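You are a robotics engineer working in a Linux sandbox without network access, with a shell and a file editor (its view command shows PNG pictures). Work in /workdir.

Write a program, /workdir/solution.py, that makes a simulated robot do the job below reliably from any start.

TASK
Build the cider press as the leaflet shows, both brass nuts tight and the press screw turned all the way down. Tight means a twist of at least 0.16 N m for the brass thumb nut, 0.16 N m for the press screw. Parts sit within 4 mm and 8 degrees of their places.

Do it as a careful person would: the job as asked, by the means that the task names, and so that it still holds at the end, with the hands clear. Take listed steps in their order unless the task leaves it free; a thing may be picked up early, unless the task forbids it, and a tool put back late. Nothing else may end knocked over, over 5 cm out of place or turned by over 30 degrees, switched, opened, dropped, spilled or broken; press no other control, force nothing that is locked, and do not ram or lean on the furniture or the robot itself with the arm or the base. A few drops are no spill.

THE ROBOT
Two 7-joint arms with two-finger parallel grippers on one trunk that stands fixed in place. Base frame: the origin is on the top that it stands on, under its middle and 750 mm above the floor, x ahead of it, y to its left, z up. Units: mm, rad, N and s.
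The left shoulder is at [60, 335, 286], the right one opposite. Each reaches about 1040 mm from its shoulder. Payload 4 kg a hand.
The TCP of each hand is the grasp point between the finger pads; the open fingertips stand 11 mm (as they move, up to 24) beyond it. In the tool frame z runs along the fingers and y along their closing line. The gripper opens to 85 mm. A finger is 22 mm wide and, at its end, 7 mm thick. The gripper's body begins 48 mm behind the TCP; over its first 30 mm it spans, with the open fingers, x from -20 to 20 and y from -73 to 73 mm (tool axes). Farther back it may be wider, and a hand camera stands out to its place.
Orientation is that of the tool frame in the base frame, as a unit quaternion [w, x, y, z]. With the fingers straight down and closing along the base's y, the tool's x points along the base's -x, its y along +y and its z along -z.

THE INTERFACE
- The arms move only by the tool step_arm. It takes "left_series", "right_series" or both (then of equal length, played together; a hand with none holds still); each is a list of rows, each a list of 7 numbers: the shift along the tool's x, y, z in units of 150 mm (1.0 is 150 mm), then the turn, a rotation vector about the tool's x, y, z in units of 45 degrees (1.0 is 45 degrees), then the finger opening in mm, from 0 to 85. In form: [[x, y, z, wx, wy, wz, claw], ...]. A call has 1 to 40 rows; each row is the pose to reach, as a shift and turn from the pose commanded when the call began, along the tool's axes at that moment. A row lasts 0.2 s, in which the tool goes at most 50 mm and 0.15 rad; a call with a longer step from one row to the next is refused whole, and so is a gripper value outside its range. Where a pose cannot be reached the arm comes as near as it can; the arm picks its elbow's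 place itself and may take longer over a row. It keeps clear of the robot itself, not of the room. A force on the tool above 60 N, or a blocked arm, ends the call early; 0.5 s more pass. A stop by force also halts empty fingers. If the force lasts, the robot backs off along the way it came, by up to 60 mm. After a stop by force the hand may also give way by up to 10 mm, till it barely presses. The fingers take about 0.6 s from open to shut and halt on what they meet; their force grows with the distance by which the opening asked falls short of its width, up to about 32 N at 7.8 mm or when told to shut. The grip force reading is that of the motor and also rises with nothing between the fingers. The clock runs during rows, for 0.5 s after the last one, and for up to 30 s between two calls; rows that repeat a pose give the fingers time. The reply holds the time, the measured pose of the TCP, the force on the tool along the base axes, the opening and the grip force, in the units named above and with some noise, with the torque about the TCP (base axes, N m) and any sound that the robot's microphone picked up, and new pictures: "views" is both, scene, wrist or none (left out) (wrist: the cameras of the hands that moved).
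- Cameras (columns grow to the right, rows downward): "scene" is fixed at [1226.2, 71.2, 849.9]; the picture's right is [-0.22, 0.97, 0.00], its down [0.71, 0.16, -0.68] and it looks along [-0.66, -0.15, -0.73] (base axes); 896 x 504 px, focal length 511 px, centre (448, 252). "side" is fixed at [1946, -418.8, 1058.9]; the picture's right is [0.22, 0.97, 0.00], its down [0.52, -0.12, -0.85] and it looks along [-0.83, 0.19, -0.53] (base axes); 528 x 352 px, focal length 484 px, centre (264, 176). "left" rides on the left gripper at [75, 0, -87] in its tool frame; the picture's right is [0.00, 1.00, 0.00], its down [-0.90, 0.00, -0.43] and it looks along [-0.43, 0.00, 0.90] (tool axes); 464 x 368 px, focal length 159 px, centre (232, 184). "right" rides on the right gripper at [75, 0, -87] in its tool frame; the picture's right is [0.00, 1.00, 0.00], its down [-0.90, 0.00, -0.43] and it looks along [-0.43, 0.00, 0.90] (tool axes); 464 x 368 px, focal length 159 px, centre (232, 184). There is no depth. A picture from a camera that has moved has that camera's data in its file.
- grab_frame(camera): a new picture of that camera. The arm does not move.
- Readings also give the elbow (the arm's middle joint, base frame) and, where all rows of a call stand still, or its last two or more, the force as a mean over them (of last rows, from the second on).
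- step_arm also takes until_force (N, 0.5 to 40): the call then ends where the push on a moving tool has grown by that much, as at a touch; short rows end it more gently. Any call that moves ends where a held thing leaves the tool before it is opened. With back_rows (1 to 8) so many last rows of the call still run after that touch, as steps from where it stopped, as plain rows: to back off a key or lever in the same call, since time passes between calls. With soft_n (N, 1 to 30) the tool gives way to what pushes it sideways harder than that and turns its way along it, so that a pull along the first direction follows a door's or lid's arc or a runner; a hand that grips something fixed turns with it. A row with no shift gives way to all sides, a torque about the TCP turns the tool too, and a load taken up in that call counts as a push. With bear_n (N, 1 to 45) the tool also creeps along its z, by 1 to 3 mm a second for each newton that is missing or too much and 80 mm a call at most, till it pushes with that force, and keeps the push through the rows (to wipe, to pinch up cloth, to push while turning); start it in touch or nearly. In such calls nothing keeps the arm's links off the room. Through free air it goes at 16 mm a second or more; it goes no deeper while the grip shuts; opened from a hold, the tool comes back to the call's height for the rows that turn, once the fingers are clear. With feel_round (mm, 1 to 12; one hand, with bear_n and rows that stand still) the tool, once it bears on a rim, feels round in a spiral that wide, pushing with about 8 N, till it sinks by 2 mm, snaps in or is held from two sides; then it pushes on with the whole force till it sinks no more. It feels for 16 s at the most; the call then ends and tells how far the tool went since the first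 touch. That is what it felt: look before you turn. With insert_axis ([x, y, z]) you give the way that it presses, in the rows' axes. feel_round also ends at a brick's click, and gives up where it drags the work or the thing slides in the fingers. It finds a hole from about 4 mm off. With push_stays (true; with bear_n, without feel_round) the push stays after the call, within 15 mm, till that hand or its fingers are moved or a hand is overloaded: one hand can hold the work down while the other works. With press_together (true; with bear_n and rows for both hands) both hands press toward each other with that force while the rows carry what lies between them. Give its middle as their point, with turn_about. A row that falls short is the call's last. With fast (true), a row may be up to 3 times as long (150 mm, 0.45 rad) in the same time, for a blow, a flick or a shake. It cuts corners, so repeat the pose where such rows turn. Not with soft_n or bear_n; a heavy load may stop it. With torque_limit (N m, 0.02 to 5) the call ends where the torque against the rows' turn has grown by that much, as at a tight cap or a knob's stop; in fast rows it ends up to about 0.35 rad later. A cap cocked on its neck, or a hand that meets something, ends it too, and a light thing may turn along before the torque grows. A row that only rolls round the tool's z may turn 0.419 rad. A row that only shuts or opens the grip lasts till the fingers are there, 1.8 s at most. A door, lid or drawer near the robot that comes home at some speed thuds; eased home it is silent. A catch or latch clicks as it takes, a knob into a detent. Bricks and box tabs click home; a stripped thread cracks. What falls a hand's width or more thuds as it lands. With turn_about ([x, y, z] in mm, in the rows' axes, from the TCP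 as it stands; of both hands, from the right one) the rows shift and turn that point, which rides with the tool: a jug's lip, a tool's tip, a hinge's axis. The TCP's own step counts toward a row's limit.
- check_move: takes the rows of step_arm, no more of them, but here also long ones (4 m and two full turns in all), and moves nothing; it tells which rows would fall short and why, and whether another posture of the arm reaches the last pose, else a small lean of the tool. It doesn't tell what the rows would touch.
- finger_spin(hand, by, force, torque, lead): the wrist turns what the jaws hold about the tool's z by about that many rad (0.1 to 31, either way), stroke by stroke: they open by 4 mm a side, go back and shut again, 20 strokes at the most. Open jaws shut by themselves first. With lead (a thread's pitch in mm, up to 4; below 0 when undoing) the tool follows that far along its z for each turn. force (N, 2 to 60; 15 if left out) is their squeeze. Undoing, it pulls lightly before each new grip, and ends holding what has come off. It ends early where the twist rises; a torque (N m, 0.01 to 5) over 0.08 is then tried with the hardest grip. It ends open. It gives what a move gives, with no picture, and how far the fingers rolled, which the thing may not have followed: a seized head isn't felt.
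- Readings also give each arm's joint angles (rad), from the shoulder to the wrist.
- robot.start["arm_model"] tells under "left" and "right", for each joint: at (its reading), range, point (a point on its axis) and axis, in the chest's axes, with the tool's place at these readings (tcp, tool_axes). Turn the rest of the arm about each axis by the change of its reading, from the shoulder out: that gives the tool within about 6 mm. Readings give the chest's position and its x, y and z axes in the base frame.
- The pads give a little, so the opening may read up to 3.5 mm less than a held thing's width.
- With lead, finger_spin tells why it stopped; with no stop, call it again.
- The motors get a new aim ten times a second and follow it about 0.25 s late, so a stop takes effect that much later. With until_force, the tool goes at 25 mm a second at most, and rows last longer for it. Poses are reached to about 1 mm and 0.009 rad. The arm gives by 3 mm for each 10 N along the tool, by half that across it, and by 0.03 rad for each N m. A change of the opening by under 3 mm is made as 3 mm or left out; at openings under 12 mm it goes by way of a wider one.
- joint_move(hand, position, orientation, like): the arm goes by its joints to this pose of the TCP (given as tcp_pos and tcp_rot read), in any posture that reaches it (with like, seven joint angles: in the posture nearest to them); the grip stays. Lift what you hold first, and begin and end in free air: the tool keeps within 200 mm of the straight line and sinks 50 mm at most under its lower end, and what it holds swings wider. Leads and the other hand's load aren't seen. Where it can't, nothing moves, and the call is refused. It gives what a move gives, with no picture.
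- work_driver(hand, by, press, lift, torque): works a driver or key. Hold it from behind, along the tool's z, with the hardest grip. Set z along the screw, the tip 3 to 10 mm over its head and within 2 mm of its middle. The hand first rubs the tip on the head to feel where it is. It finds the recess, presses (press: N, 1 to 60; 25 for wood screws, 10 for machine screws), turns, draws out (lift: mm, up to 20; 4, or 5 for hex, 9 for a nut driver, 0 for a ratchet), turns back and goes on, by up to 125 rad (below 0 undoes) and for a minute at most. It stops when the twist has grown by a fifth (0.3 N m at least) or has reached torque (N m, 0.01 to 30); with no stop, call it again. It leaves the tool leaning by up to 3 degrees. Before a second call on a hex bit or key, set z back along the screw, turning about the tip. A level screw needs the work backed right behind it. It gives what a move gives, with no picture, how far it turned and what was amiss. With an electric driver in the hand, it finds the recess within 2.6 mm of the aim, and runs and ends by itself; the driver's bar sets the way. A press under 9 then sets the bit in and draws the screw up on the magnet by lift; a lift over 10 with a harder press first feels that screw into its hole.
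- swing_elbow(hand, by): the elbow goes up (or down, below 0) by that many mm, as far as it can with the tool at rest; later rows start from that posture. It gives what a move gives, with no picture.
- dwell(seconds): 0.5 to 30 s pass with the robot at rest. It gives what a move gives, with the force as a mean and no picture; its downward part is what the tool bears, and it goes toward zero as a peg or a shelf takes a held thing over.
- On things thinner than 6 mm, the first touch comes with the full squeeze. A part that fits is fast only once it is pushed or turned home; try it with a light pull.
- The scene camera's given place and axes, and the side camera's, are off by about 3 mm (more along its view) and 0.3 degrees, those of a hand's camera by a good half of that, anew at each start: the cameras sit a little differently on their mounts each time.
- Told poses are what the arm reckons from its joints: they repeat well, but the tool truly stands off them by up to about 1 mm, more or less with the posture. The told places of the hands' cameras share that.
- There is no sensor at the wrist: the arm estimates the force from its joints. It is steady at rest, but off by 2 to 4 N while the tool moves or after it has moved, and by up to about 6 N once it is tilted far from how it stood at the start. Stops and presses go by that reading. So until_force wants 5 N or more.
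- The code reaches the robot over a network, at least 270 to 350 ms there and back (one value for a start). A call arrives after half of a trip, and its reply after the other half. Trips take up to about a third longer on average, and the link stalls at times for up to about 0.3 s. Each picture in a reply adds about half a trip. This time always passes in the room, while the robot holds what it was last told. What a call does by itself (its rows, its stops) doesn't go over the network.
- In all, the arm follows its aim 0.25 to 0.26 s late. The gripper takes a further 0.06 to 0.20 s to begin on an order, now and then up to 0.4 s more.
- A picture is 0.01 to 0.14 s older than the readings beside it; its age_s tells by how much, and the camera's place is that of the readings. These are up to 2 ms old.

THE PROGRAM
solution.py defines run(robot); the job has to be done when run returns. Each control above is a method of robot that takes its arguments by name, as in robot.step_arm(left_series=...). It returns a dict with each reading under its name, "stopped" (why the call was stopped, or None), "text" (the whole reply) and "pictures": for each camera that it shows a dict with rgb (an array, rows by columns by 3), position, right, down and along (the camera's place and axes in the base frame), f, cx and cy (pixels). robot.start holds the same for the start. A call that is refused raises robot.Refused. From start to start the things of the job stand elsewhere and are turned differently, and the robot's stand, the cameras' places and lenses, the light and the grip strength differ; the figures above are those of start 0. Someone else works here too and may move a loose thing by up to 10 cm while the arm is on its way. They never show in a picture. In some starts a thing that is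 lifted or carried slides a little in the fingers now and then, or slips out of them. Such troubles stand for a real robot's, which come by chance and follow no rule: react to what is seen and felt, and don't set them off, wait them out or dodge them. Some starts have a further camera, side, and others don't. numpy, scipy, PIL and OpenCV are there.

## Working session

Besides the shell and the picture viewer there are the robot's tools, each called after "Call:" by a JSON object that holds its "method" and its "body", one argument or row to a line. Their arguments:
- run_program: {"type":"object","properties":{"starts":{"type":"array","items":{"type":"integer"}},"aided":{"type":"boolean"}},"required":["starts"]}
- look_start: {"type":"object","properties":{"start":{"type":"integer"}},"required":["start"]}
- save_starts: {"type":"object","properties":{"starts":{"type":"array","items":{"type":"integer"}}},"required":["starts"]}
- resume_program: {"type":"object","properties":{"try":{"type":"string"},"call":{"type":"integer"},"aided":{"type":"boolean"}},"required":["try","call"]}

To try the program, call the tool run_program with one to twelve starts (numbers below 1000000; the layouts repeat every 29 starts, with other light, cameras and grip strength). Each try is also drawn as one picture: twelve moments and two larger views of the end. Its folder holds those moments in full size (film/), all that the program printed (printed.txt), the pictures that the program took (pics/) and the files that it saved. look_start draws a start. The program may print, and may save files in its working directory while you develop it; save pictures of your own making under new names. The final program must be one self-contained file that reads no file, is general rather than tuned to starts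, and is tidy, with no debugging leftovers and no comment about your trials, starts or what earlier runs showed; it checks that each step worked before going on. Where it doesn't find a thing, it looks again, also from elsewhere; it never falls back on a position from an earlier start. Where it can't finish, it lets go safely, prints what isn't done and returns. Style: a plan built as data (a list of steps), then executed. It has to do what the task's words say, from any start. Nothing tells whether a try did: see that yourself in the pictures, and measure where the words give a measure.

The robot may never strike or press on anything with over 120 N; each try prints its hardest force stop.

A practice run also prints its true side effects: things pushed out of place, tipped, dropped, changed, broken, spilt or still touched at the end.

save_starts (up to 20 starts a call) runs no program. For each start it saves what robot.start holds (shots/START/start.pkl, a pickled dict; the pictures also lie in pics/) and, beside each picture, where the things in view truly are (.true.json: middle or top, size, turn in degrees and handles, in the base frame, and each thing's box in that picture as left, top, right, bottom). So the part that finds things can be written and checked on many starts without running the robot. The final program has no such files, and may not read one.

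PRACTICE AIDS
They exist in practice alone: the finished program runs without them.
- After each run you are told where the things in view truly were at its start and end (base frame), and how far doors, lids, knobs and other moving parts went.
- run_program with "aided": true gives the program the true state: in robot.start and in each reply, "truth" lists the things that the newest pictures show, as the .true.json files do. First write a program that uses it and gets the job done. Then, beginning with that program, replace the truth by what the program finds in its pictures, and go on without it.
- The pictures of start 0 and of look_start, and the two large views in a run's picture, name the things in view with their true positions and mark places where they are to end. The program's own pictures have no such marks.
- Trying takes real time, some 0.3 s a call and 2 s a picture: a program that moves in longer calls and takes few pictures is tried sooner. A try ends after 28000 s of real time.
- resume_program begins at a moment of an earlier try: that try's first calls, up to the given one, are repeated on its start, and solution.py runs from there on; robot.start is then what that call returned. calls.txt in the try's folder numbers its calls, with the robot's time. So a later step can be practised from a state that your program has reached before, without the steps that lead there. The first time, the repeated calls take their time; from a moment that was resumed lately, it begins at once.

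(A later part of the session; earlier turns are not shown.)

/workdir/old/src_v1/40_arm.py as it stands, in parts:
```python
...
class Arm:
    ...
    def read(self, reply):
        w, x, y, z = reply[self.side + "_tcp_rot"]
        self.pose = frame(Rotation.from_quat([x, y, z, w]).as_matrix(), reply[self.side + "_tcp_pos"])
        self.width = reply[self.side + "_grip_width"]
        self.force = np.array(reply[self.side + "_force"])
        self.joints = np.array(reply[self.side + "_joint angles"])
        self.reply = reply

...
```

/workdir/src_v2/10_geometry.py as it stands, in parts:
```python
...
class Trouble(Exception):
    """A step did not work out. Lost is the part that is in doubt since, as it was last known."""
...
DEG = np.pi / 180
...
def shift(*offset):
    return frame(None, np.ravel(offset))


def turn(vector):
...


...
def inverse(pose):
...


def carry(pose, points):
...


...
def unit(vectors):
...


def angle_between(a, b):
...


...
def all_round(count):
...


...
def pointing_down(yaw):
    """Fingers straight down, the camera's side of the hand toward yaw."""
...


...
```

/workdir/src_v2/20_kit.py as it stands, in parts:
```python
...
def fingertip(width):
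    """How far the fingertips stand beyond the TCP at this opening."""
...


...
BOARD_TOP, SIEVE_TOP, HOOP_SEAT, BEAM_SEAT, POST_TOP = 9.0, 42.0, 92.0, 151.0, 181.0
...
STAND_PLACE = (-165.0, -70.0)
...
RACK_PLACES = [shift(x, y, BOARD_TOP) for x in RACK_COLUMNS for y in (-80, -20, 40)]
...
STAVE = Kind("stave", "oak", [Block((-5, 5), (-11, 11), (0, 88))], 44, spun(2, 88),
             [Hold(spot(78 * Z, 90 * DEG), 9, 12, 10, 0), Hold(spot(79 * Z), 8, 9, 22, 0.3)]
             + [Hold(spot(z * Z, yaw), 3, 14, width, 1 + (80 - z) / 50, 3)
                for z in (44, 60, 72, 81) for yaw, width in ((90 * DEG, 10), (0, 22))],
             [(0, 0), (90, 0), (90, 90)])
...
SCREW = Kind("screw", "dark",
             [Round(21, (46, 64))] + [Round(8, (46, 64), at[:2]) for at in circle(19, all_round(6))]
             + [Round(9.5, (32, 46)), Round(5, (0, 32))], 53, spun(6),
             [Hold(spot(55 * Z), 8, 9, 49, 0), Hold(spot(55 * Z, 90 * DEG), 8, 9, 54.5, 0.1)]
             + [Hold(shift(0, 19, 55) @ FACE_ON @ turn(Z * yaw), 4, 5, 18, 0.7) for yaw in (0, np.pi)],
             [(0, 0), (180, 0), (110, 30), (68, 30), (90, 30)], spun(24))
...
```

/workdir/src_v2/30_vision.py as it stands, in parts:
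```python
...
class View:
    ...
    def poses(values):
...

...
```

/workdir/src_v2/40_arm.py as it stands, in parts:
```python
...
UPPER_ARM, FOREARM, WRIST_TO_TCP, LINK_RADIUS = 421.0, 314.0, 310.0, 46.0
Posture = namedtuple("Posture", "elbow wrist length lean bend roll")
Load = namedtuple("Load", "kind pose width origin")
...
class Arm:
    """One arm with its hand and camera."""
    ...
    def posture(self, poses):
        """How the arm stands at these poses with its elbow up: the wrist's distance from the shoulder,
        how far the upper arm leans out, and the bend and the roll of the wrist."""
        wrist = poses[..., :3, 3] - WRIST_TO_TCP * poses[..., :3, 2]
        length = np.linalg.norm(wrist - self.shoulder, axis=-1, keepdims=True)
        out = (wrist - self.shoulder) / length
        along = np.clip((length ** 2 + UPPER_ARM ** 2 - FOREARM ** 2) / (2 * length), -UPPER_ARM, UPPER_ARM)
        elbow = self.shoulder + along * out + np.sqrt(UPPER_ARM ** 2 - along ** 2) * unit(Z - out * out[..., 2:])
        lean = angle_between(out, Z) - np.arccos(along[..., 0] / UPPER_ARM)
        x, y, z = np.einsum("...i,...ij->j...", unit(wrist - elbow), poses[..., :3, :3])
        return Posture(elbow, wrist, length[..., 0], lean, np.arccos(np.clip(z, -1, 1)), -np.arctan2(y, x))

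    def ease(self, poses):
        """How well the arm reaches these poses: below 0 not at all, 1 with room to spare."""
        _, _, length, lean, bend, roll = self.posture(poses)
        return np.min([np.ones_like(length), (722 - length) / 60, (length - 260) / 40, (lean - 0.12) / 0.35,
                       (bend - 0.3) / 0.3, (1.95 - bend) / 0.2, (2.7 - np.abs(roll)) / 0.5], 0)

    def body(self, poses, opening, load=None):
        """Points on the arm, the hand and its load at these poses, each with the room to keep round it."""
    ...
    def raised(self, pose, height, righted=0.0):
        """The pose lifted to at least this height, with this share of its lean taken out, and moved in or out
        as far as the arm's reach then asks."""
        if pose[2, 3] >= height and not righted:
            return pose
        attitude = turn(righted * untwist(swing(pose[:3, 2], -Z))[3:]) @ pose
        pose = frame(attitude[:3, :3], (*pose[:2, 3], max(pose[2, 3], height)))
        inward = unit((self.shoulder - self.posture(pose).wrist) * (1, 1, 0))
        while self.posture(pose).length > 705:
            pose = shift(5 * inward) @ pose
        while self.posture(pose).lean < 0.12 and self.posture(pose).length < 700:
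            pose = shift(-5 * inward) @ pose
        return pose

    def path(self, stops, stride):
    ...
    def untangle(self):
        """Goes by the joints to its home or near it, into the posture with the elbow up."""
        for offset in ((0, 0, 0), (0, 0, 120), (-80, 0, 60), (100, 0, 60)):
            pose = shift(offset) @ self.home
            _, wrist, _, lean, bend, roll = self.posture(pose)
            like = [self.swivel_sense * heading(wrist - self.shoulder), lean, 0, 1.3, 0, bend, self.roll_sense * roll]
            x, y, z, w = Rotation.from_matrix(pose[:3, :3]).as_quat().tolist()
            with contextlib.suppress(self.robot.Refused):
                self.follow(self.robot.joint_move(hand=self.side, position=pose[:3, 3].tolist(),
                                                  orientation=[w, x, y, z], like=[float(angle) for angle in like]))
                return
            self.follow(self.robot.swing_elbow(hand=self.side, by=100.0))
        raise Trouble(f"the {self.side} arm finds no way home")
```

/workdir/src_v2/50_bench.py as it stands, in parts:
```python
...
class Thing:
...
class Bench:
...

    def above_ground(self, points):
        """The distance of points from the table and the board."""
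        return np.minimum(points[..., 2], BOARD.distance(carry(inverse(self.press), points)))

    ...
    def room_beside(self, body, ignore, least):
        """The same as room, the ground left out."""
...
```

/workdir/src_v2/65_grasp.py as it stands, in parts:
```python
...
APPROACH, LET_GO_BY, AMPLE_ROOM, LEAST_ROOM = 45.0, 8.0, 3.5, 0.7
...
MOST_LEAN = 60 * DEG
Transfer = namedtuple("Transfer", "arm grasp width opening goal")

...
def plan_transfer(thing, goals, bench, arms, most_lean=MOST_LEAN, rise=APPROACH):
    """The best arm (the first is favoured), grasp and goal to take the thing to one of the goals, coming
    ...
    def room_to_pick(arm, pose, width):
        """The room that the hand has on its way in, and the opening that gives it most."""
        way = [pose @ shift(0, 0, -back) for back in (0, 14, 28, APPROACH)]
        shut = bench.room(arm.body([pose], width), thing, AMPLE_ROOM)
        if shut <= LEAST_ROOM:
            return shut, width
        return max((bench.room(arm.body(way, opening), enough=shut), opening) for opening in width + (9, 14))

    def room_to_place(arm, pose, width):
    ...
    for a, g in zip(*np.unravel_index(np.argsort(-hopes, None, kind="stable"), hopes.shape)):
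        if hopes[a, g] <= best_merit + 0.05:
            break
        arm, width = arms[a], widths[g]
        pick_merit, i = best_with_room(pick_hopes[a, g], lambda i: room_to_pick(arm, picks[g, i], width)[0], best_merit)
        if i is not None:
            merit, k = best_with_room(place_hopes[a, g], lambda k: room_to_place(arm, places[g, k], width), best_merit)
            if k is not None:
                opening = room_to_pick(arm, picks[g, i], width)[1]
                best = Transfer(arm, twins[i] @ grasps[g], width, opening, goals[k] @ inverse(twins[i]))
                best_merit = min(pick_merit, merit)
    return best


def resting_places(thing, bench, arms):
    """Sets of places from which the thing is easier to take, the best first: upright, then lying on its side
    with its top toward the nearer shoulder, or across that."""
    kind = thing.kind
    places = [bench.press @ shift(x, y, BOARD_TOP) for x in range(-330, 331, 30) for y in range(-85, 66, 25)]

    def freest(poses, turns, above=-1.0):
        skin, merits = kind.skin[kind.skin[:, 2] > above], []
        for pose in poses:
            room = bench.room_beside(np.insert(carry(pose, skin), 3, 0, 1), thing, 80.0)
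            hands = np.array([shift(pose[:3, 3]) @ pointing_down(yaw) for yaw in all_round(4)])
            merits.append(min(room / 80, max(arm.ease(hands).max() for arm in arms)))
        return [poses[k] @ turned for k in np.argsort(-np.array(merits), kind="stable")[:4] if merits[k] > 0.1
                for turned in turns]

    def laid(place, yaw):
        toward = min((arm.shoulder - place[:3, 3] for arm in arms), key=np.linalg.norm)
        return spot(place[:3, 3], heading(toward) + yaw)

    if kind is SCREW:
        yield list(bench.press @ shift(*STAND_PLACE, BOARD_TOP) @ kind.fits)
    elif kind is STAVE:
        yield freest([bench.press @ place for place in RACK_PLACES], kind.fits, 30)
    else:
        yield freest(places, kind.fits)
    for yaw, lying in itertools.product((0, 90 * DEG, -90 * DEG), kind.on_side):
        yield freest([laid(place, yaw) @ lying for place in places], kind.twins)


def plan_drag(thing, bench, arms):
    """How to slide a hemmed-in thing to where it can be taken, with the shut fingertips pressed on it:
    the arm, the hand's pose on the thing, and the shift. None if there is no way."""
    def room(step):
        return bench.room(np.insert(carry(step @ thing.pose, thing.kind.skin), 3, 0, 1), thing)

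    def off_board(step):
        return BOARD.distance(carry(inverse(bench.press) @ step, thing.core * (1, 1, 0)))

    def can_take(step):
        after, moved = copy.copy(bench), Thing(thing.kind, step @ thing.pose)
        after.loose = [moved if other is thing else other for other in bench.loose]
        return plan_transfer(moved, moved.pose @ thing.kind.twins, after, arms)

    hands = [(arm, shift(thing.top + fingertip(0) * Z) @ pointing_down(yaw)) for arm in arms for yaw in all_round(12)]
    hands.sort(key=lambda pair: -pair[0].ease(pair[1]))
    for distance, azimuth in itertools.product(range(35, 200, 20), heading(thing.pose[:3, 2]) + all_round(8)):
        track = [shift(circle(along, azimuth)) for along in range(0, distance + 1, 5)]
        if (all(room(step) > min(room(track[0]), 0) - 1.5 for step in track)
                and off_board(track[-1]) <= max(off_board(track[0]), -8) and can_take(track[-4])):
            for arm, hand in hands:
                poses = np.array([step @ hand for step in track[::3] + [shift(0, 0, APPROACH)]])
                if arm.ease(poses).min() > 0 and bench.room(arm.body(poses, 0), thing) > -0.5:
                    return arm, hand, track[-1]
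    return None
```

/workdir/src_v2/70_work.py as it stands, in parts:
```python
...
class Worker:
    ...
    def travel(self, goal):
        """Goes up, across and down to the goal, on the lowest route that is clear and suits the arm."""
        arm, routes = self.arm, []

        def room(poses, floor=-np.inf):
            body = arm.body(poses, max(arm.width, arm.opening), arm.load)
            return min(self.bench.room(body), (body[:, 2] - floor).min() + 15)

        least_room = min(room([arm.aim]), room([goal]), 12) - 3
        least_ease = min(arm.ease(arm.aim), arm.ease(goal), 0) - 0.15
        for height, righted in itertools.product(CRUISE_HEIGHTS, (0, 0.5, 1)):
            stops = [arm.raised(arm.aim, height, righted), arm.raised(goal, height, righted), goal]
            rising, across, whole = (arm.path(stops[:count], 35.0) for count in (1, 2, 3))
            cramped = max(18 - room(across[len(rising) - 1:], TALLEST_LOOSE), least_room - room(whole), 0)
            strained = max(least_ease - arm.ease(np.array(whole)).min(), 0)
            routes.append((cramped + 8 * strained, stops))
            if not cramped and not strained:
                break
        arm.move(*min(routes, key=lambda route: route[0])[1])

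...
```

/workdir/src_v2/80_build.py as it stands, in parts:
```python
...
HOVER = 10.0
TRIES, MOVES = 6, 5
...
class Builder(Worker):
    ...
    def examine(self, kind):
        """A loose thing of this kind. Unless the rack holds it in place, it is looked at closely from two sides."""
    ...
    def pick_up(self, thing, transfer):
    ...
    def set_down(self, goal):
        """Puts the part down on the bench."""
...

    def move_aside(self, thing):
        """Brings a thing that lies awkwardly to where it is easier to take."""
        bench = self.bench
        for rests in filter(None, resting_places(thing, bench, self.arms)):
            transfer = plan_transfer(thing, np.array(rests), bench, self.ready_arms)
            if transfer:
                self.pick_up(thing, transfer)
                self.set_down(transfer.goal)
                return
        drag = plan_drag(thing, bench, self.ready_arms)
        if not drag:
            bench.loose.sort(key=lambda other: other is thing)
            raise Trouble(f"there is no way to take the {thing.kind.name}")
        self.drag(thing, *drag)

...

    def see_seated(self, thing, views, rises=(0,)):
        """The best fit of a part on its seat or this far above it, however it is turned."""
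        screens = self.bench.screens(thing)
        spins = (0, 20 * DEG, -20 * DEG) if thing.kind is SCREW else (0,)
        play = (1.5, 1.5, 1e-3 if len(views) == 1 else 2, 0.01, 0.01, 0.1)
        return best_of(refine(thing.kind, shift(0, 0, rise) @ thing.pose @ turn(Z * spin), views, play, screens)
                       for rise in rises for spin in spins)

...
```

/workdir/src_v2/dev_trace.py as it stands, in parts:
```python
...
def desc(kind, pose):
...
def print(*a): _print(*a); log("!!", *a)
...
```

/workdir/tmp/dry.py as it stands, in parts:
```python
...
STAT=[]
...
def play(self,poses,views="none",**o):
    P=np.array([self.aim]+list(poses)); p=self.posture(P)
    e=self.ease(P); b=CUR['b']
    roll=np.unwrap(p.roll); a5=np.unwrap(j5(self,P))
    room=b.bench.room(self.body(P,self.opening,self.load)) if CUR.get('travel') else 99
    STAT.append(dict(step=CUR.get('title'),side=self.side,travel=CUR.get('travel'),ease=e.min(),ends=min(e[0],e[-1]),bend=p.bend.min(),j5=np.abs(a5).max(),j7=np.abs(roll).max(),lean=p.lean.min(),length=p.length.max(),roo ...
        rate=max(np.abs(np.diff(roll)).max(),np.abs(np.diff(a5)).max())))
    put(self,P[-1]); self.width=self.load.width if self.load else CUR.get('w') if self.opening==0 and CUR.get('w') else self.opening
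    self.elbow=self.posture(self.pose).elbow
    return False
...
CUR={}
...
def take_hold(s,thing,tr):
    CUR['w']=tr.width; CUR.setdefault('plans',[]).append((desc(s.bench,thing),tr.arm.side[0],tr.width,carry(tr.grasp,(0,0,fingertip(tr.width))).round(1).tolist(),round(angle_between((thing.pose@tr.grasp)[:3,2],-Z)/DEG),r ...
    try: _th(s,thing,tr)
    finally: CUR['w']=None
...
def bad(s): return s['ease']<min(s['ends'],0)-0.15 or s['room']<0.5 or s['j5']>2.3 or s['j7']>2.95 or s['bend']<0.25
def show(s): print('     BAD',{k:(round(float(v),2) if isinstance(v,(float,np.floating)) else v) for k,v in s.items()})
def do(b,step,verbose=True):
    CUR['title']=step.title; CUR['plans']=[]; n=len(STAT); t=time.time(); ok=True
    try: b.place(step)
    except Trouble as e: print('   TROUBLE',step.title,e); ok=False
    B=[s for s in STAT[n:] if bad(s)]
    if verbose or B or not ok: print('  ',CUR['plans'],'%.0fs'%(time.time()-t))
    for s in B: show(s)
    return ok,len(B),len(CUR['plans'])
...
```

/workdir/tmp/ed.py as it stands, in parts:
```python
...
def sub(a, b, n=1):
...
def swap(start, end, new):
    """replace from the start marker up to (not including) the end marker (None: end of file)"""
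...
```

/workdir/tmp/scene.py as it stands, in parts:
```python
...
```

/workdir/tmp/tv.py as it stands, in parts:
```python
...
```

```bash
cd /workdir/tmp; python - <<'E'
from ed import *
sub('"elbow wrist length lean bend roll")','"elbow wrist length lean bend sway roll")')
sub('''        how far the upper arm leans out, and the bend and the roll of the wrist."""''',
    '''        how far the upper arm leans out, how much the wrist bends, how far aside from downward, and its roll."""''')
sub('''        x, y, z = np.einsum("...i,...ij->j...", unit(wrist - elbow), poses[..., :3, :3])
        return Posture(elbow, wrist, length[..., 0], lean, np.arccos(np.clip(z, -1, 1)), -np.arctan2(y, x))
''','''        forearm, aside = unit(wrist - elbow), unit(np.cross(Z, out))
        x, y, z = np.einsum("...i,...ij->j...", forearm, poses[..., :3, :3])
        sway = angle_between(poses[..., :3, 2] - z[..., None] * forearm, np.cross(aside, forearm))
        return Posture(elbow, wrist, length[..., 0], lean, np.arccos(np.clip(z, -1, 1)), sway, -np.arctan2(y, x))
''')
sub('''        _, _, length, lean, bend, roll = self.posture(poses)
        return np.min([np.ones_like(length), (722 - length) / 60, (length - 260) / 40, (lean - 0.12) / 0.35,
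                       (bend - 0.3) / 0.3, (1.95 - bend) / 0.2, (2.7 - np.abs(roll)) / 0.5], 0)
''','''        _, _, length, lean, bend, sway, roll = self.posture(poses)
        return np.min([np.ones_like(length), (722 - length) / 60, (length - 260) / 40, (lean - 0.12) / 0.35,
                       (bend - 0.3) / 0.3, (1.95 - bend) / 0.2, (2 - sway) / 0.6, (2.7 - np.abs(roll)) / 0.5], 0)
''')
sub("_, wrist, _, lean, bend, roll = self.posture(pose)","_, wrist, _, lean, bend, _, roll = self.posture(pose)")
sub('''        as far as the arm's reach then asks."""
        if pose[2, 3] >= height and not righted:
            return pose
        attitude''','''        as far as the arm's reach then asks. A righted hand keeps the roll of its wrist."""
        if pose[2, 3] >= height and not righted:
            return pose
        roll = self.posture(pose).roll
        attitude''')
sub('''            pose = shift(-5 * inward) @ pose
        return pose
''','''            pose = shift(-5 * inward) @ pose
        return pose @ turn(Z * (roll - self.posture(pose).roll)) if righted else pose
''')
sub("itertools.product((0, 90 * DEG, -90 * DEG), kind.on_side)","itertools.product((90 * DEG, -90 * DEG, 180 * DEG), kind.on_side)")
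s=open('dry.py').read()
s=s.replace("def show(s): print('     BAD',{k:(round(float(v),2) if isinstance(v,(float,np.floating)) else v) for k,v in s.items()})",
"def show(s): print('     BAD',' '.join('%s %.2f'%(k,s[k]) for k in 'travel ease ends bend j5 j7 lean length room'.split()))")
s=s.replace("CUR.setdefault('plans',[]).append((desc(s.bench,thing),tr.arm.side[0],tr.width,carry(tr.grasp,(0,0,fingertip(tr.width))).round(1).tolist(),round(angle_between((thing.pose@tr.grasp)[:3,2],-Z)/DEG),round(angle_between((tr.goal@tr.grasp)[:3,2],-Z)/DEG),round(float(tr.arm.ease(thing.pose@tr.grasp)),2)))",
"CUR.setdefault('plans',[]).append(re.sub(r'\\.\\d| y[-\\d.]+','',desc(s.bench,thing))+' %s w%.0f z%.1f %.0f/%.0f e%.2f/%.2f'%(tr.arm.side[0],tr.width,carry(tr.grasp,(0,0,fingertip(tr.width)))[2],angle_between((thing.pose@tr.grasp)[:3,2],-Z)/DEG,angle_between((tr.goal@tr.grasp)[:3,2],-Z)/DEG,tr.arm.ease(thing.pose@tr.grasp),tr.arm.ease(tr.goal@tr.grasp)))")
s=s.replace("print('  ',CUR['plans'],","print('  ',' > '.join(CUR['plans']),")
open('dry.py','w').write(s)
E
python - <<'E'
from scene import *
A=Arm(r,'left'); p=A.home; print(A.posture(p).roll, A.posture(p@turn(Z*.3)).roll, A.posture(p).sway)
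E
export OMP_NUM_THREADS=1; (timeout 550 python dry.py screw 0 15 > o1.txt 2>&1 &  timeout 550 python dry.py screw 15 30 > o2.txt 2>&1; wait); cat o1.txt o2.txt | cut -c1-260
```

```text
1.3217505543966421 1.6217505543966422 2.0014761346201025e-06
0   screw(-59,-148,33 t92 a118) l w49 z47.7 58/40 e0.84/1.00 4s
1   screw(-181,-22,34 t91 a83) r w54 z49.5 37/54 e1.00/0.93 6s
2   screw(-64,181,25 t68 a157) l w49 z55.5 30/60 e1.00/1.00 3s
3   screw(-147,-33,32 t91 a-1) r w18 z55.0 50/50 e1.00/0.84 > screw(240,-35,33 t90 a-151) r w54 z47.7 50/40 e1.00/1.00 13s
4   screw(-172,-98,33 t89 a83) r w54 z50.1 29/60 e1.00/1.00 5s
5   screw(-154,-32,32 t91 a15) r w18 z55.0 51/50 e1.00/0.30 > screw(240,-60,33 t90 a-146) r w54 z47.7 50/40 e0.94/1.00 11s
6   screw(42,124,34 t89 a-7) l w49 z48.6 50/47 e1.00/1.00 3s
7   TROUBLE put the screw into the beam the screw could not be stood upright
   screw(-200,-98,33 t89 a142) l w18 z55.0 1/0 e1.00/1.00 > screw(210,65,33 t90 a-149) l w54 z51.2 15/15 e1.00/1.00 > screw(210,65,33 t90 a-149) l w54 z51.2 15/15 e1.00/1.00 > screw(210,65,33 t90 a-149) l w54 z51.2 15/15 e1.00/1.00 > screw(210,65,33 t90 a-149)
     BAD travel 1.00 ease 1.00 ends 1.00 bend 0.83 j5 0.31 j7 1.93 lean 0.62 length 571.28 room 0.43
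     BAD travel 1.00 ease 1.00 ends 1.00 bend 0.83 j5 0.31 j7 1.93 lean 0.62 length 571.28 room 0.43
     BAD travel 1.00 ease 1.00 ends 1.00 bend 0.83 j5 0.31 j7 1.93 lean 0.62 length 571.28 room 0.43
8   TROUBLE put the screw into the beam the screw could not be stood upright
   screw(-99,-141,33 t92 a75) l w54 z51.2 17/15 e0.99/1.00 > screw(210,65,33 t90 a-149) l w54 z51.2 15/15 e1.00/1.00 > screw(210,65,33 t90 a-149) l w54 z51.2 15/15 e1.00/1.00 > screw(210,65,33 t90 a-149) l w54 z51.2 15/15 e1.00/1.00 > screw(210,65,33 t90 a-149
     BAD travel 1.00 ease 1.00 ends 1.00 bend 0.84 j5 0.31 j7 1.93 lean 0.62 length 572.73 room 0.43
     BAD travel 1.00 ease 1.00 ends 1.00 bend 0.84 j5 0.31 j7 1.93 lean 0.62 length 572.73 room 0.43
     BAD travel 1.00 ease 1.00 ends 1.00 bend 0.84 j5 0.31 j7 1.93 lean 0.62 length 572.73 room 0.43
     BAD travel 1.00 ease 1.00 ends 1.00 bend 0.84 j5 0.31 j7 1.93 lean 0.62 length 572.73 room 0.43
9   screw(-164,-70,62 t0 a-37) l w49 z46.0 0/0 e1.00/1.00 4s
10   screw(-183,-41,34 t90 a-75) r w54 z54.9 36/54 e1.00/0.95 4s
11   screw(-248,-140,34 t90 a12) r w49 z49.5 46/54 e1.00/0.94 5s
12   TROUBLE put the screw into the beam the screw could not be stood upright
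   screw(-157,178,25 t90 a76) l w18 z55.0 0/0 e0.63/1.00 > screw(210,65,33 t90 a-149) l w54 z51.2 15/15 e1.00/1.00 > screw(210,65,33 t90 a-149) l w54 z51.2 15/15 e1.00/1.00 > screw(210,65,33 t90 a-149) l w54 z51.2 15/15 e1.00/1.00 > screw(210,65,33 t90 a-149) 
     BAD travel 1.00 ease 1.00 ends 1.00 bend 0.83 j5 0.31 j7 1.93 lean 0.62 length 571.92 room 0.43
     BAD travel 1.00 ease 1.00 ends 1.00 bend 0.83 j5 0.31 j7 1.93 lean 0.62 length 571.92 room 0.43
     BAD travel 1.00 ease 1.00 ends 1.00 bend 0.83 j5 0.31 j7 1.93 lean 0.62 length 571.92 room 0.43
13   screw(-8,-198,25 t90 a5) r w18 z55.0 0/60 e1.00/0.94 > screw(240,-35,33 t90 a-151) r w54 z47.7 50/40 e1.00/1.00 7s
14   screw(138,-80,34 t90 a-174) l w54 z50.1 30/60 e1.00/1.00 5s
     BAD travel 1.00 ease 1.00 ends 1.00 bend 1.02 j5 0.58 j7 1.90 lean 0.75 length 659.81 room -0.77
ok 0.8 bad 0.26666666666666666 moves 2.0
travel cpu 78.87922978401184
15   screw(24,126,34 t90 a138) r w54 z50.1 30/60 e1.00/1.00 5s
16   screw(143,65,34 t90 a66) l w54 z47.7 50/40 e0.99/1.00 4s
17   screw(86,-135,34 t90 a-136) r w54 z47.7 50/40 e1.00/1.00 4s
18   screw(112,155,25 t90 a20) l w54 z51.2 15/15 e1.00/1.00 > screw(240,-35,33 t90 a-151) r w54 z47.7 50/40 e1.00/1.00 5s
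19   TROUBLE put the screw into the beam the screw could not be stood upright
   screw(-87,170,25 t90 a110) l w18 z55.0 0/0 e0.63/1.00 > screw(210,65,33 t90 a-149) l w54 z51.2 15/15 e1.00/1.00 > screw(210,65,33 t90 a-149) l w54 z51.2 15/15 e1.00/1.00 > screw(210,65,33 t90 a-149) l w54 z51.2 15/15 e1.00/1.00 > screw(210,65,33 t90 a-149) 
     BAD travel 1.00 ease 1.00 ends 1.00 bend 0.84 j5 0.31 j7 1.93 lean 0.62 length 572.73 room 0.43
     BAD travel 1.00 ease 1.00 ends 1.00 bend 0.84 j5 0.31 j7 1.93 lean 0.62 length 572.73 room 0.43
     BAD travel 1.00 ease 1.00 ends 1.00 bend 0.84 j5 0.31 j7 1.93 lean 0.62 length 572.73 room 0.43
20   screw(-219,194,25 t90 a-82) l w54 z49.5 36/54 e1.00/0.87 3s
21   TROUBLE put the screw into the beam the screw could not be stood upright
   screw(147,-116,34 t90 a-18) l w54 z57.0 0/0 e0.59/1.00 > screw(210,65,33 t90 a-149) l w54 z51.2 15/15 e1.00/1.00 > screw(210,65,33 t90 a-149) l w54 z51.2 15/15 e1.00/1.00 > screw(210,65,33 t90 a-149) l w54 z51.2 15/15 e1.00/1.00 > screw(210,65,33 t90 a-149)
     BAD travel 1.00 ease 1.00 ends 1.00 bend 0.90 j5 0.00 j7 1.56 lean 0.68 length 566.71 room -0.42
     BAD travel 1.00 ease 1.00 ends 1.00 bend 0.83 j5 0.31 j7 1.93 lean 0.62 length 571.72 room 0.43
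     BAD travel 1.00 ease 1.00 ends 1.00 bend 0.83 j5 0.31 j7 1.93 lean 0.62 length 571.72 room 0.43
     BAD travel 1.00 ease 1.00 ends 1.00 bend 0.83 j5 0.31 j7 1.93 lean 0.62 length 571.72 room 0.43
22   screw(-109,-120,34 t90 a36) l w54 z51.2 15/15 e1.00/1.00 > screw(240,-35,33 t90 a-151) r w54 z47.7 50/40 e1.00/1.00 10s
     BAD travel 1.00 ease 0.87 ends 1.00 bend 1.07 j5 0.27 j7 1.82 lean 0.84 length 669.51 room 0.43
23   screw(-177,-112,34 t90 a-73) r w54 z47.7 50/40 e1.00/1.00 4s
24   screw(126,-187,25 t90 a-38) l w18 z55.0 50/10 e1.00/1.00 > screw(240,-35,33 t90 a-151) r w54 z47.7 50/40 e1.00/1.00 5s
25   screw(-194,-199,25 t90 a87) r w54 z50.1 30/60 e0.80/0.88 2s
26   screw(-58,-106,34 t90 a27) l w54 z57.0 0/0 e1.00/1.00 > screw(210,-85,33 t90 a-150) r w54 z47.7 50/40 e1.00/1.00 10s
27   screw(107,-188,25 t90 a138) l w54 z50.1 30/60 e0.58/1.00 3s
28   screw(89,154,25 t90 a-53) l w54 z48.6 43/47 e1.00/1.00 3s
29   screw(-151,-148,34 t90 a8) r w54 z48.6 43/47 e1.00/1.00 2s
ok 0.8666666666666667 bad 0.2 moves 1.8
travel cpu 61.36037492752075
```

```bash
cd /workdir/tmp; python - <<'E'
from ed import *
sub('"arm grasp width opening goal")','"arm grasp width opening goal merit")')
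sub('''        """The room that the hand has on its way in, and the opening that gives it most."""
        way = [pose @ shift(0, 0, -back) for back in (0, 14, 28, APPROACH)]
        shut = bench.room(arm.body([pose], width), thing, AMPLE_ROOM)
        if shut <= LEAST_ROOM:
            return shut, width
        return max((bench.room(arm.body(way, opening), enough=shut), opening) for opening in width + (9, 14))
''','''        """The room that the hand has on its way in and up again, and the opening that gives it most."""
        room = bench.room(arm.body([pose], width), thing, AMPLE_ROOM)
        if room <= LEAST_ROOM:
            return room, width
        room = bench.room(arm.body([shift(0, 0, up) @ pose for up in (20, APPROACH)], width), thing, room)
        way = [pose @ shift(0, 0, -back) for back in (0, 14, 28, APPROACH)]
        return max((bench.room(arm.body(way, opening), enough=room), opening) for opening in width + (9, 14))
''')
sub('''                opening = room_to_pick(arm, picks[g, i], width)[1]
                best = Transfer(arm, twins[i] @ grasps[g], width, opening, goals[k] @ inverse(twins[i]))
                best_merit = min(pick_merit, merit)
''','''                opening, best_merit = room_to_pick(arm, picks[g, i], width)[1], min(pick_merit, merit)
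                best = Transfer(arm, twins[i] @ grasps[g], width, opening, goals[k] @ inverse(twins[i]), best_merit)
''')
swap('def resting_places(','def plan_drag(','''def freest(poses, thing, bench, arms, count, above=-1.0):
    """Those of the poses where the thing, from this height of it up, has most room and is best reached."""
    skin, merits = thing.kind.skin[thing.kind.skin[:, 2] > above], []
    for pose in poses:
        room = bench.room_beside(np.insert(carry(pose, skin), 3, 0, 1), thing, 80.0)
        hands = np.array([shift(pose[:3, 3]) @ pointing_down(yaw) for yaw in all_round(4)])
        merits.append(min(room / 80, max(arm.ease(hands).max() for arm in arms)))
    return [poses[k] for k in np.argsort(-np.array(merits), kind="stable")[:count] if merits[k] > 0.1]


def plan_regrasp(thing, plan_finish, bench, arms):
    """A transfer to where the thing is easier to take: upright, else on its side as it is best to go on from.
    None if there is no way. Plan_finish plans the last transfer of a thing on a bench."""
    kind = thing.kind
    places = [bench.press @ shift(x, y, BOARD_TOP) for x in range(-330, 331, 30) for y in range(-85, 66, 25)]
    if kind is SCREW:
        upright = [bench.press @ shift(*STAND_PLACE, BOARD_TOP)]
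    elif kind is STAVE:
        upright = freest([bench.press @ place for place in RACK_PLACES], thing, bench, arms, 4, above=30)
    else:
        upright = freest(places, thing, bench, arms, 4)

    def plan_upright(thing, bench):
        return plan_transfer(thing, np.concatenate([pose @ kind.fits for pose in upright]), bench, arms) if upright else None

    def merit_from(pose):
        imagined = bench.imagine(thing, pose)
        onward = plan_finish(*imagined) or plan_upright(*imagined)
        return onward.merit if onward else -np.inf

    def choices():
        yield plan_upright(thing, bench)
        lying = [pose for yaw, attitude in itertools.product(all_round(8), kind.on_side)
                 for pose in freest([place @ turn(Z * yaw) @ attitude for place in places], thing, bench, arms, 2)]
        for merit, pose in sorted(zip(map(merit_from, lying), lying), key=lambda pair: -pair[0]):
            if merit > -np.inf:
                yield plan_transfer(thing, pose @ kind.twins, bench, arms)

    return next(filter(None, choices()), None)


''')
sub('''        after, moved = copy.copy(bench), Thing(thing.kind, step @ thing.pose)
        after.loose = [moved if other is thing else other for other in bench.loose]
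''','''        moved, after = bench.imagine(thing, step @ thing.pose)
''')
sub('''    def above_ground(self, points):''','''    def imagine(self, thing, pose):
        """The loose thing and the bench as they would be with the thing at this pose."""
        moved, after = Thing(thing.kind, pose), copy.copy(self)
        after.loose = [moved if other is thing else other for other in self.loose]
        return moved, after

    def above_ground(self, points):''')
swap('    def move_aside(self, thing):','    def see_seated(','''    def move_aside(self, thing, plan_finish):
        """Brings a thing that lies awkwardly to where it is easier to take."""
        transfer = plan_regrasp(thing, plan_finish, self.bench, self.ready_arms)
        if transfer:
            self.pick_up(thing, transfer)
            self.set_down(transfer.goal)
            return
        drag = plan_drag(thing, self.bench, self.ready_arms)
        if not drag:
            self.bench.loose.sort(key=lambda other: other is thing)
            raise Trouble(f"there is no way to take the {thing.kind.name}")
        self.drag(thing, *drag)

    def fetch(self, step):
        """Picks up a part so that it can go on its seat, and gives the goal there."""
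        def plan_finish(thing, bench):
            goals = shift(0, 0, step.let_go) @ bench.press @ step.seat @ step.kind.fits
            return plan_transfer(thing, goals, bench, self.ready_arms, step.most_lean, step.mouth - step.let_go + HOVER)

        for _ in range(MOVES):
            thing = self.examine(step.kind)
            transfer = plan_finish(thing, self.bench)
            if transfer:
                self.pick_up(thing, transfer)
                return transfer.goal
            self.move_aside(thing, plan_finish)
        raise Trouble(f"the {step.kind.name} could not be stood upright")

''')
E
export OMP_NUM_THREADS=1; (timeout 570 python dry.py screw 0 15 > o1.txt 2>&1 &  timeout 570 python dry.py screw 15 30 > o2.txt 2>&1; wait); cat o1.txt o2.txt | cut -c1-260
```

```text
0   screw(-59,-148,33 t92 a118) l w49 z47.7 58/40 e0.84/1.00 4s
1   screw(-181,-22,34 t91 a83) r w54 z49.5 37/54 e1.00/0.93 6s
2   screw(-64,181,25 t68 a157) l w49 z55.5 30/60 e1.00/1.00 3s
3   screw(-147,-33,32 t91 a-1) l w18 z55.0 1/0 e1.00/1.00 > screw(240,-10,33 t90 a45) l w54 z48.6 43/47 e1.00/1.00 16s
4   screw(-172,-98,33 t89 a83) r w54 z50.1 29/60 e1.00/1.00 5s
5   screw(-154,-32,32 t91 a15) r w18 z55.0 49/50 e1.00/0.93 > screw(240,-35,33 t90 a45) l w54 z48.6 43/47 e1.00/1.00 14s
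6   screw(42,124,34 t89 a-7) l w49 z48.6 50/47 e1.00/1.00 3s
7   screw(-200,-98,33 t89 a142) r w18 z55.0 1/60 e0.96/0.68 > screw(240,-10,33 t90 a45) l w54 z48.6 43/47 e1.00/1.00 15s
8   screw(-99,-141,33 t92 a75) l w54 z51.2 17/15 e0.99/1.00 > screw(240,-10,33 t90 a45) l w54 z48.6 43/47 e1.00/1.00 12s
     BAD travel 1.00 ease 1.00 ends 1.00 bend 1.03 j5 0.30 j7 1.62 lean 0.85 length 635.60 room 0.43
9   screw(-164,-70,62 t0 a-37) l w49 z46.0 0/0 e1.00/1.00 4s
10   screw(-183,-41,34 t90 a-75) r w54 z54.9 36/54 e1.00/0.95 5s
11   screw(-248,-140,34 t90 a12) r w49 z49.5 46/54 e1.00/0.94 5s
12   screw(-157,178,25 t90 a76) l w18 z55.0 0/0 e0.63/1.00 > screw(240,-10,33 t90 a45) l w54 z48.6 43/47 e1.00/1.00 12s
13   screw(-8,-198,25 t90 a5) r w18 z55.0 10/50 e1.00/1.00 > screw(240,-35,33 t90 a-135) r w54 z46.1 60/30 e0.98/1.00 11s
     BAD travel 1.00 ease 0.36 ends 0.78 bend 0.67 j5 1.33 j7 2.03 lean 0.25 length 597.91 room -0.30
14   screw(138,-80,34 t90 a-174) l w54 z57.0 0/0 e1.00/1.00 > screw(240,-10,33 t90 a45) l w54 z48.6 43/47 e1.00/1.00 14s
ok 1.0 bad 0.13333333333333333 moves 1.4666666666666666
travel cpu 75.51118779182434
15   screw(24,126,34 t90 a138) r w54 z50.1 30/60 e1.00/1.00 5s
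16   screw(143,65,34 t90 a66) l w54 z47.7 50/40 e0.99/1.00 4s
17   screw(86,-135,34 t90 a-136) r w54 z47.7 50/40 e1.00/1.00 4s
18   screw(112,155,25 t90 a20) l w54 z51.2 15/15 e1.00/1.00 > screw(240,-10,33 t90 a45) l w54 z48.6 43/47 e1.00/1.00 10s
19   screw(-87,170,25 t90 a110) l w18 z55.0 0/0 e0.63/1.00 > screw(240,-10,33 t90 a45) l w54 z48.6 43/47 e1.00/1.00 12s
20   screw(-219,194,25 t90 a-82) l w54 z49.5 36/54 e1.00/0.87 3s
21   screw(147,-116,34 t90 a-18) l w54 z57.0 0/0 e0.59/1.00 > screw(240,-10,33 t90 a45) l w54 z48.6 43/47 e1.00/1.00 9s
     BAD travel 1.00 ease 1.00 ends 1.00 bend 1.11 j5 0.00 j7 1.89 lean 0.88 length 654.73 room -0.42
22   screw(-109,-120,34 t90 a36) l w54 z51.2 15/15 e1.00/1.00 > screw(240,-10,33 t90 a45) l w54 z48.6 43/47 e1.00/1.00 15s
     BAD travel 1.00 ease 1.00 ends 1.00 bend 1.03 j5 0.30 j7 1.62 lean 0.85 length 635.24 room 0.43
23   screw(-177,-112,34 t90 a-73) r w54 z47.7 50/40 e1.00/1.00 4s
24   screw(126,-187,25 t90 a-38) l w18 z55.0 60/0 e0.90/1.00 > screw(240,-10,33 t90 a45) l w54 z48.6 43/47 e1.00/1.00 11s
25   screw(-194,-199,25 t90 a87) r w54 z50.1 30/60 e0.80/0.88 2s
26   screw(-58,-106,34 t90 a27) l w18 z55.0 10/10 e1.00/0.54 > screw(240,-35,33 t90 a45) l w54 z48.6 43/47 e1.00/1.00 13s
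27   screw(107,-188,25 t90 a138) l w54 z50.1 30/60 e0.58/1.00 3s
28   screw(89,154,25 t90 a-53) l w54 z48.6 43/47 e1.00/1.00 3s
29   screw(-151,-148,34 t90 a8) r w54 z48.6 43/47 e1.00/1.00 2s
ok 1.0 bad 0.13333333333333333 moves 1.4
travel cpu 58.692583084106445
```

```bash
cd /workdir/tmp; python - <<'E'
from ed import *
sub("least_room = min(room([arm.aim]), room([goal]), 12) - 3","least_room = 0.8 * min(room([arm.aim]), room([goal]), 12) - 0.6")
s=open('dry.py').read()
s=s.replace("    STAT.append(dict(","    er=b.bench.room(self.body(P[[0,-1]],self.opening,self.load)) if CUR.get('travel') else 99\n    STAT.append(dict(endroom=er,")
s=s.replace("length room'.split()","length room endroom'.split()")
open('dry.py','w').write(s)
E
export OMP_NUM_THREADS=1; (timeout 570 python dry.py all 0 5 > o1.txt 2>&1 &  timeout 570 python dry.py all 5 11 > o2.txt 2>&1; wait); cat o1.txt o2.txt | cut -c1-200 | grep -v "hoop(26\|beam(26\|plunger(-16"
```

```text
016_start10
   cap(292,-134,17 t0 a55) l w32 z6.3 20/20 e1.00/1.00 3s
   nut(428,-131,10 t0 a-40) l w28 z11.5 47/47 e1.00/1.00 > nut(210,-60,19 t0 a0) l w28 z3.5 0/0 e1.00/1.00 5s
   nut(117,-163,15 t58 a-95) r w28 z13.0 15/60 e1.00/1.00 > nut(210,-60,19 t0 a0) l w28 z3.5 0/0 e1.00/1.00 4s
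   screw(-59,-148,33 t92 a118) l w49 z47.7 58/40 e0.84/1.00 4s
017_start29
   cap(282,-153,17 t0 a46) l w32 z6.3 20/20 e1.00/1.00 3s
   nut(412,-51,12 t28 a-7) l w28 z13.0 32/60 e0.90/0.76 > nut(210,-10,19 t0 a0) l w28 z3.5 0/0 e1.00/1.00 5s
   nut(357,-159,15 t34 a-93) l w28 z13.0 28/60 e0.90/0.76 > nut(210,-10,19 t0 a0) l w28 z3.5 0/0 e1.00/1.00 5s
   screw(-181,-22,34 t91 a83) r w54 z49.5 37/54 e1.00/0.93 6s
017_start33
   cap(148,-122,17 t0 a-22) l w32 z2.5 0/0 e0.53/1.00 4s
   nut(66,-165,11 t14 a-87) r w28 z7.4 14/0 e0.55/0.98 3s
   nut(312,-116,19 t0 a4) l w28 z7.3 20/20 e1.00/1.00 > nut(210,-60,19 t0 a0) l w28 z3.5 0/0 e1.00/1.00 4s
   screw(-64,181,25 t68 a157) l w49 z55.5 30/60 e1.00/1.00 4s
017_start35
   hoop(290,50,17 t0 a135) l w6 z6.0 0/0 e1.00/1.00 4s
   cap(137,-145,17 t0 a-65) l w32 z4.4 10/10 e1.00/1.00 3s
   nut(367,-131,19 t0 a-65) l w28 z11.5 47/47 e1.00/1.00 > nut(210,-60,19 t0 a0) l w28 z3.5 0/0 e1.00/1.00 5s
   nut(264,-166,11 t16 a-91) l w28 z10.6 24/40 e1.00/1.00 > nut(210,-60,19 t0 a0) l w28 z3.5 0/0 e1.00/1.00 4s
   screw(-147,-33,32 t91 a-1) l w18 z55.0 1/0 e1.00/1.00 > screw(240,-10,33 t90 a45) l w54 z48.6 43/47 e1.00/1.00 16s
017_start38
   cap(44,-147,17 t0 a-46) l w32 z2.5 0/0 e1.00/1.00 4s
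   beam(429,-98,9 t0 a124) l w22 z10.5 47/47 e1.00/1.00 4s
   nut(312,-111,19 t0 a-34) l w28 z5.4 10/10 e0.74/1.00 > nut(210,-85,19 t0 a0) l w28 z3.5 0/0 e1.00/1.00 3s
   nut(105,-164,14 t52 a-87) l w28 z13.0 14/60 e1.00/0.84 > nut(210,-85,19 t0 a0) l w28 z3.5 0/0 e1.00/1.00 4s
   screw(-172,-98,33 t89 a83) r w54 z50.1 29/60 e1.00/1.00 5s
travel cpu 212.00407600402832
017_start41
   hoop(286,66,17 t0 a-37) l w6 z6.0 0/0 e1.00/1.00 4s
   cap(46,-144,17 t0 a-153) l w32 z2.5 0/0 e1.00/1.00 4s
   nut(328,-116,19 t0 a-12) l w28 z7.3 20/20 e1.00/1.00 > nut(210,-35,19 t0 a0) l w28 z3.5 0/0 e1.00/1.00 4s
   nut(274,-140,19 t0 a-107) l w28 z5.4 10/10 e0.68/1.00 > nut(210,-85,19 t0 a0) l w28 z3.5 0/0 e1.00/1.00 4s
   screw(-154,-32,32 t91 a15) r w18 z55.0 49/50 e1.00/0.93 > screw(240,-35,33 t90 a45) l w54 z48.6 43/47 e1.00/1.00 15s
017_start42
   cap(209,-112,17 t0 a161) l w32 z4.4 10/10 e1.00/1.00 4s
   nut(111,-153,19 t0 a80) r w28 z3.5 0/0 e0.47/0.99 4s
   nut(398,-58,19 t0 a-27) l w28 z7.3 20/20 e1.00/1.00 > nut(210,-60,19 t0 a0) l w28 z3.5 0/0 e1.00/1.00 4s
   screw(42,124,34 t89 a-7) l w49 z48.6 50/47 e1.00/1.00 4s
017_start46
   hoop(281,85,17 t0 a-107) l w6 z6.0 0/0 e1.00/1.00 4s
   cap(195,-160,14 t32 a-91) l w32 z6.3 12/40 e0.55/1.00 4s
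   nut(426,-120,10 t0 a-84) l w28 z11.5 47/47 e1.00/1.00 > nut(210,-60,19 t0 a0) l w28 z3.5 0/0 e1.00/1.00 5s
   nut(114,-151,19 t0 a-56) r w28 z3.5 0/0 e0.41/0.80 3s
   screw(-200,-98,33 t89 a142) l w18 z55.0 1/0 e1.00/1.00 > screw(240,-35,33 t90 a-135) r w54 z46.1 60/30 e0.96/1.00 12s
017_start48
   hoop(319,58,17 t0 a-144) l w6 z6.0 0/0 e1.00/1.00 3s
   cap(63,-162,14 t28 a-90) r w32 z6.3 14/20 e1.00/1.00 4s
   nut(422,-133,10 t0 a-41) l w28 z11.5 47/47 e1.00/1.00 > nut(270,-35,19 t0 a0) l w28 z3.5 0/0 e0.99/1.00 4s
   nut(141,-11,19 t0 a59) l w28 z5.4 10/10 e1.00/1.00 > nut(210,-60,19 t0 a0) l w28 z3.5 0/0 e1.00/1.00 7s
   screw(-99,-141,33 t92 a75) l w54 z51.2 17/15 e0.99/1.00 > screw(240,-10,33 t90 a45) l w54 z48.6 43/47 e1.00/1.00 13s
     BAD travel 1.00 ease 1.00 ends 1.00 bend 1.03 j5 0.30 j7 1.62 lean 0.85 length 635.60 room 0.43 endroom 0.43
017_start52
   cap(175,-119,17 t0 a-49) l w32 z2.5 0/0 e0.43/1.00 4s
   beam(334,-74,18 t0 a-6) l w34 z6.3 20/20 e0.85/1.00 3s
   nut(225,-140,19 t0 a-21) l w28 z5.4 10/10 e0.72/1.00 > nut(210,-60,19 t0 a0) l w28 z3.5 0/0 e1.00/1.00 5s
   nut(396,-16,19 t0 a19) l w28 z3.5 0/0 e0.01/1.00 2s
   screw(-164,-70,62 t0 a-37) l w49 z46.0 0/0 e1.00/1.00 4s
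017_start55
   hoop(347,80,17 t0 a-150) l w6 z6.0 0/0 e1.00/1.00 4s
   cap(166,-8,17 t0 a-152) l w32 z2.5 0/0 e1.00/1.00 5s
   beam(329,-24,18 t0 a-158) l w34 z2.5 0/0 e0.61/1.00 2s
   nut(229,-166,12 t13 a-79) l w28 z10.6 27/40 e1.00/1.00 > nut(210,-60,19 t0 a0) l w28 z3.5 0/0 e1.00/1.00 5s
   nut(355,-135,19 t0 a-88) l w28 z11.5 47/47 e1.00/1.00 > nut(210,-60,19 t0 a0) l w28 z3.5 0/0 e1.00/1.00 4s
   screw(-183,-41,34 t90 a-75) r w54 z54.9 36/54 e1.00/0.95 5s
travel cpu 251.42063665390015
```

```bash
cd /workdir; for r in 023_start62 023_start64 021_start7 021_start4 021_start1; do echo "### $r"; grep -v "hardest press" runs/$r/log.txt | grep -B6 -A1 "slipped" | cut -c1-260; done; grep -h "plan .* w28" runs/02[123]*/log.txt | awk '{print $(NF-9)}' | head -0; grep -c . runs/023_start64/log.txt; grep -m3 -n "hardest press" runs/023_start64/log.txt
```

```text
### 023_start62
  locate examine 2 nut(311.7,-117.9,19.0 t0 a114 y63.5) 0.53 0.9s
  plan none 0.1s 24
  plan left w28 tip [-4.04 -2.33  7.26] lean 20/20 ease 1.00/1.00 -> nut(210.0,-60.0,19.0 t0 a0 y150.0) 0.1s
  take_hold nut sup 0.64 d [ 0.13 -0.16  0.05] [ 0. -0. -0.] 1
  width 28.0
   #252 step_arm t=756.4 stopped in row 5 (left hand): the held thing left the tool; the commanded pose is now the measured one
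!! put nut 1 on its post: the nut slipped out of the fingers
    off [0.48 0.14 1.64] [ 2.   -3.47  1.71] [ 0.91  0.69 -0.74  1.38  0.47  1.25  0.41]
### 023_start64
  feel touch [210.03 -60.03  10.33] left 7.3 F [-0.7, 0.4, 3.2]
  locate examine 2 nut(209.5,-60.4,19.0 t0 a119 y90.0) 0.57 0.9s
  plan left w28 tip [ 0.  -0.   3.5] lean 0/0 ease 1.00/1.00 -> nut(-86.0,0.0,182.5 t0 a0 y-90.0) 0.1s
  take_hold nut sup 0.75 d [0.14 0.02 0.  ] [-0. -0.  0.] 1
  width 29.3
   #273 step_arm t=805.8 heard: thud | stopped in row 7 (left hand): the held thing left the tool; the commanded pose is now the measured one
!! put nut 1 on its post: the nut slipped out of the fingers
    off [-1.15 -0.3  -1.66] [ 1.   -1.73 -2.76] [ 0.82  0.86 -0.26  0.85  0.2   1.44  0.03]
--
  plan none 0.0s 96
  plan none 0.0s 96
  plan left w28 tip [ 5.63 -3.25  4.47] lean 60/30 ease 0.52/1.00 -> nut(210.0,-35.0,23.7 t90 a-154 y-63.6) 0.4s
  take_hold nut sup 0.55 d [0.55 0.28 0.95] [ 0.  0. -0.] 1
  width 28.1
   #317 step_arm t=935.6 stopped in row 4 (left hand): the held thing left the tool; the commanded pose is now the measured one
!! put nut 1 on its post: the nut slipped out of the fingers
  locate leads 4 nut(217.7,48.0,14.5 t180 a-77 y180.0) 0.57 16.5s
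### 021_start7
### 021_start4
  feel touch [ 51.81 -14.19  26.9 ] left 4.9 F [-0.9, 1.2, 1.8]
  see_seated stave sup 0.67 d [ 0.24 -0.52 -0.  ] [ 0.01 -0.09  0.18] 1
== set stave 3  #64 254s
  plan left w10 tip [-0.   -2.08 66.18] lean 10/10 ease 1.00/1.00 -> stave(-51.2,13.7,71.0 t0 a0 y-15.0) 0.1s
  width 9.9
   #69 step_arm t=209.0 heard: thud | stopped in row 9 (left hand): the held thing left the tool; the commanded pose is now the measured one
!! set stave 3: the stave slipped out of the fingers
  locate search 9 stave(49.3,14.2,53.0 t0 a0 y0.0) 0.00 col 0.00 0.9s
--
  feel touch [-14.22 -52.26  26.9 ] left 4.9 F [-0.7, 1.1, 2.0]
  see_seated stave sup 0.72 d [ 0.43 -0.36 -0.  ] [0.11 0.03 0.51] 1
== set stave 11  #198 641s
  plan left w10 tip [-0.  0. 66.] lean 0/0 ease 1.00/1.00 -> stave(13.7,-51.2,71.0 t0 a0 y105.0) 0.0s
  width 9.9
   #203 step_arm t=575.6 heard: thud | stopped in row 13 (left hand): the held thing left the tool; the commanded pose is now the measured one
!! set stave 11: the stave slipped out of the fingers
  locate search 9 stave(39.2,35.3,53.0 t0 a0 y0.0) 0.00 col 0.00 0.9s
### 021_start1
378
248:   #419 step_arm t=1379.3 the left upper arm leant on something, up to 70 N | hardest press of base, trunk or arm so far: 70 N
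251:   #420 step_arm t=1381.0 the left upper arm leant on something, up to 69 N | hardest press of base, trunk or arm so far: 70 N
253:   #421 step_arm t=1383.7 the left upper arm leant on something, up to 67 N | hardest press of base, trunk or arm so far: 70 N
```

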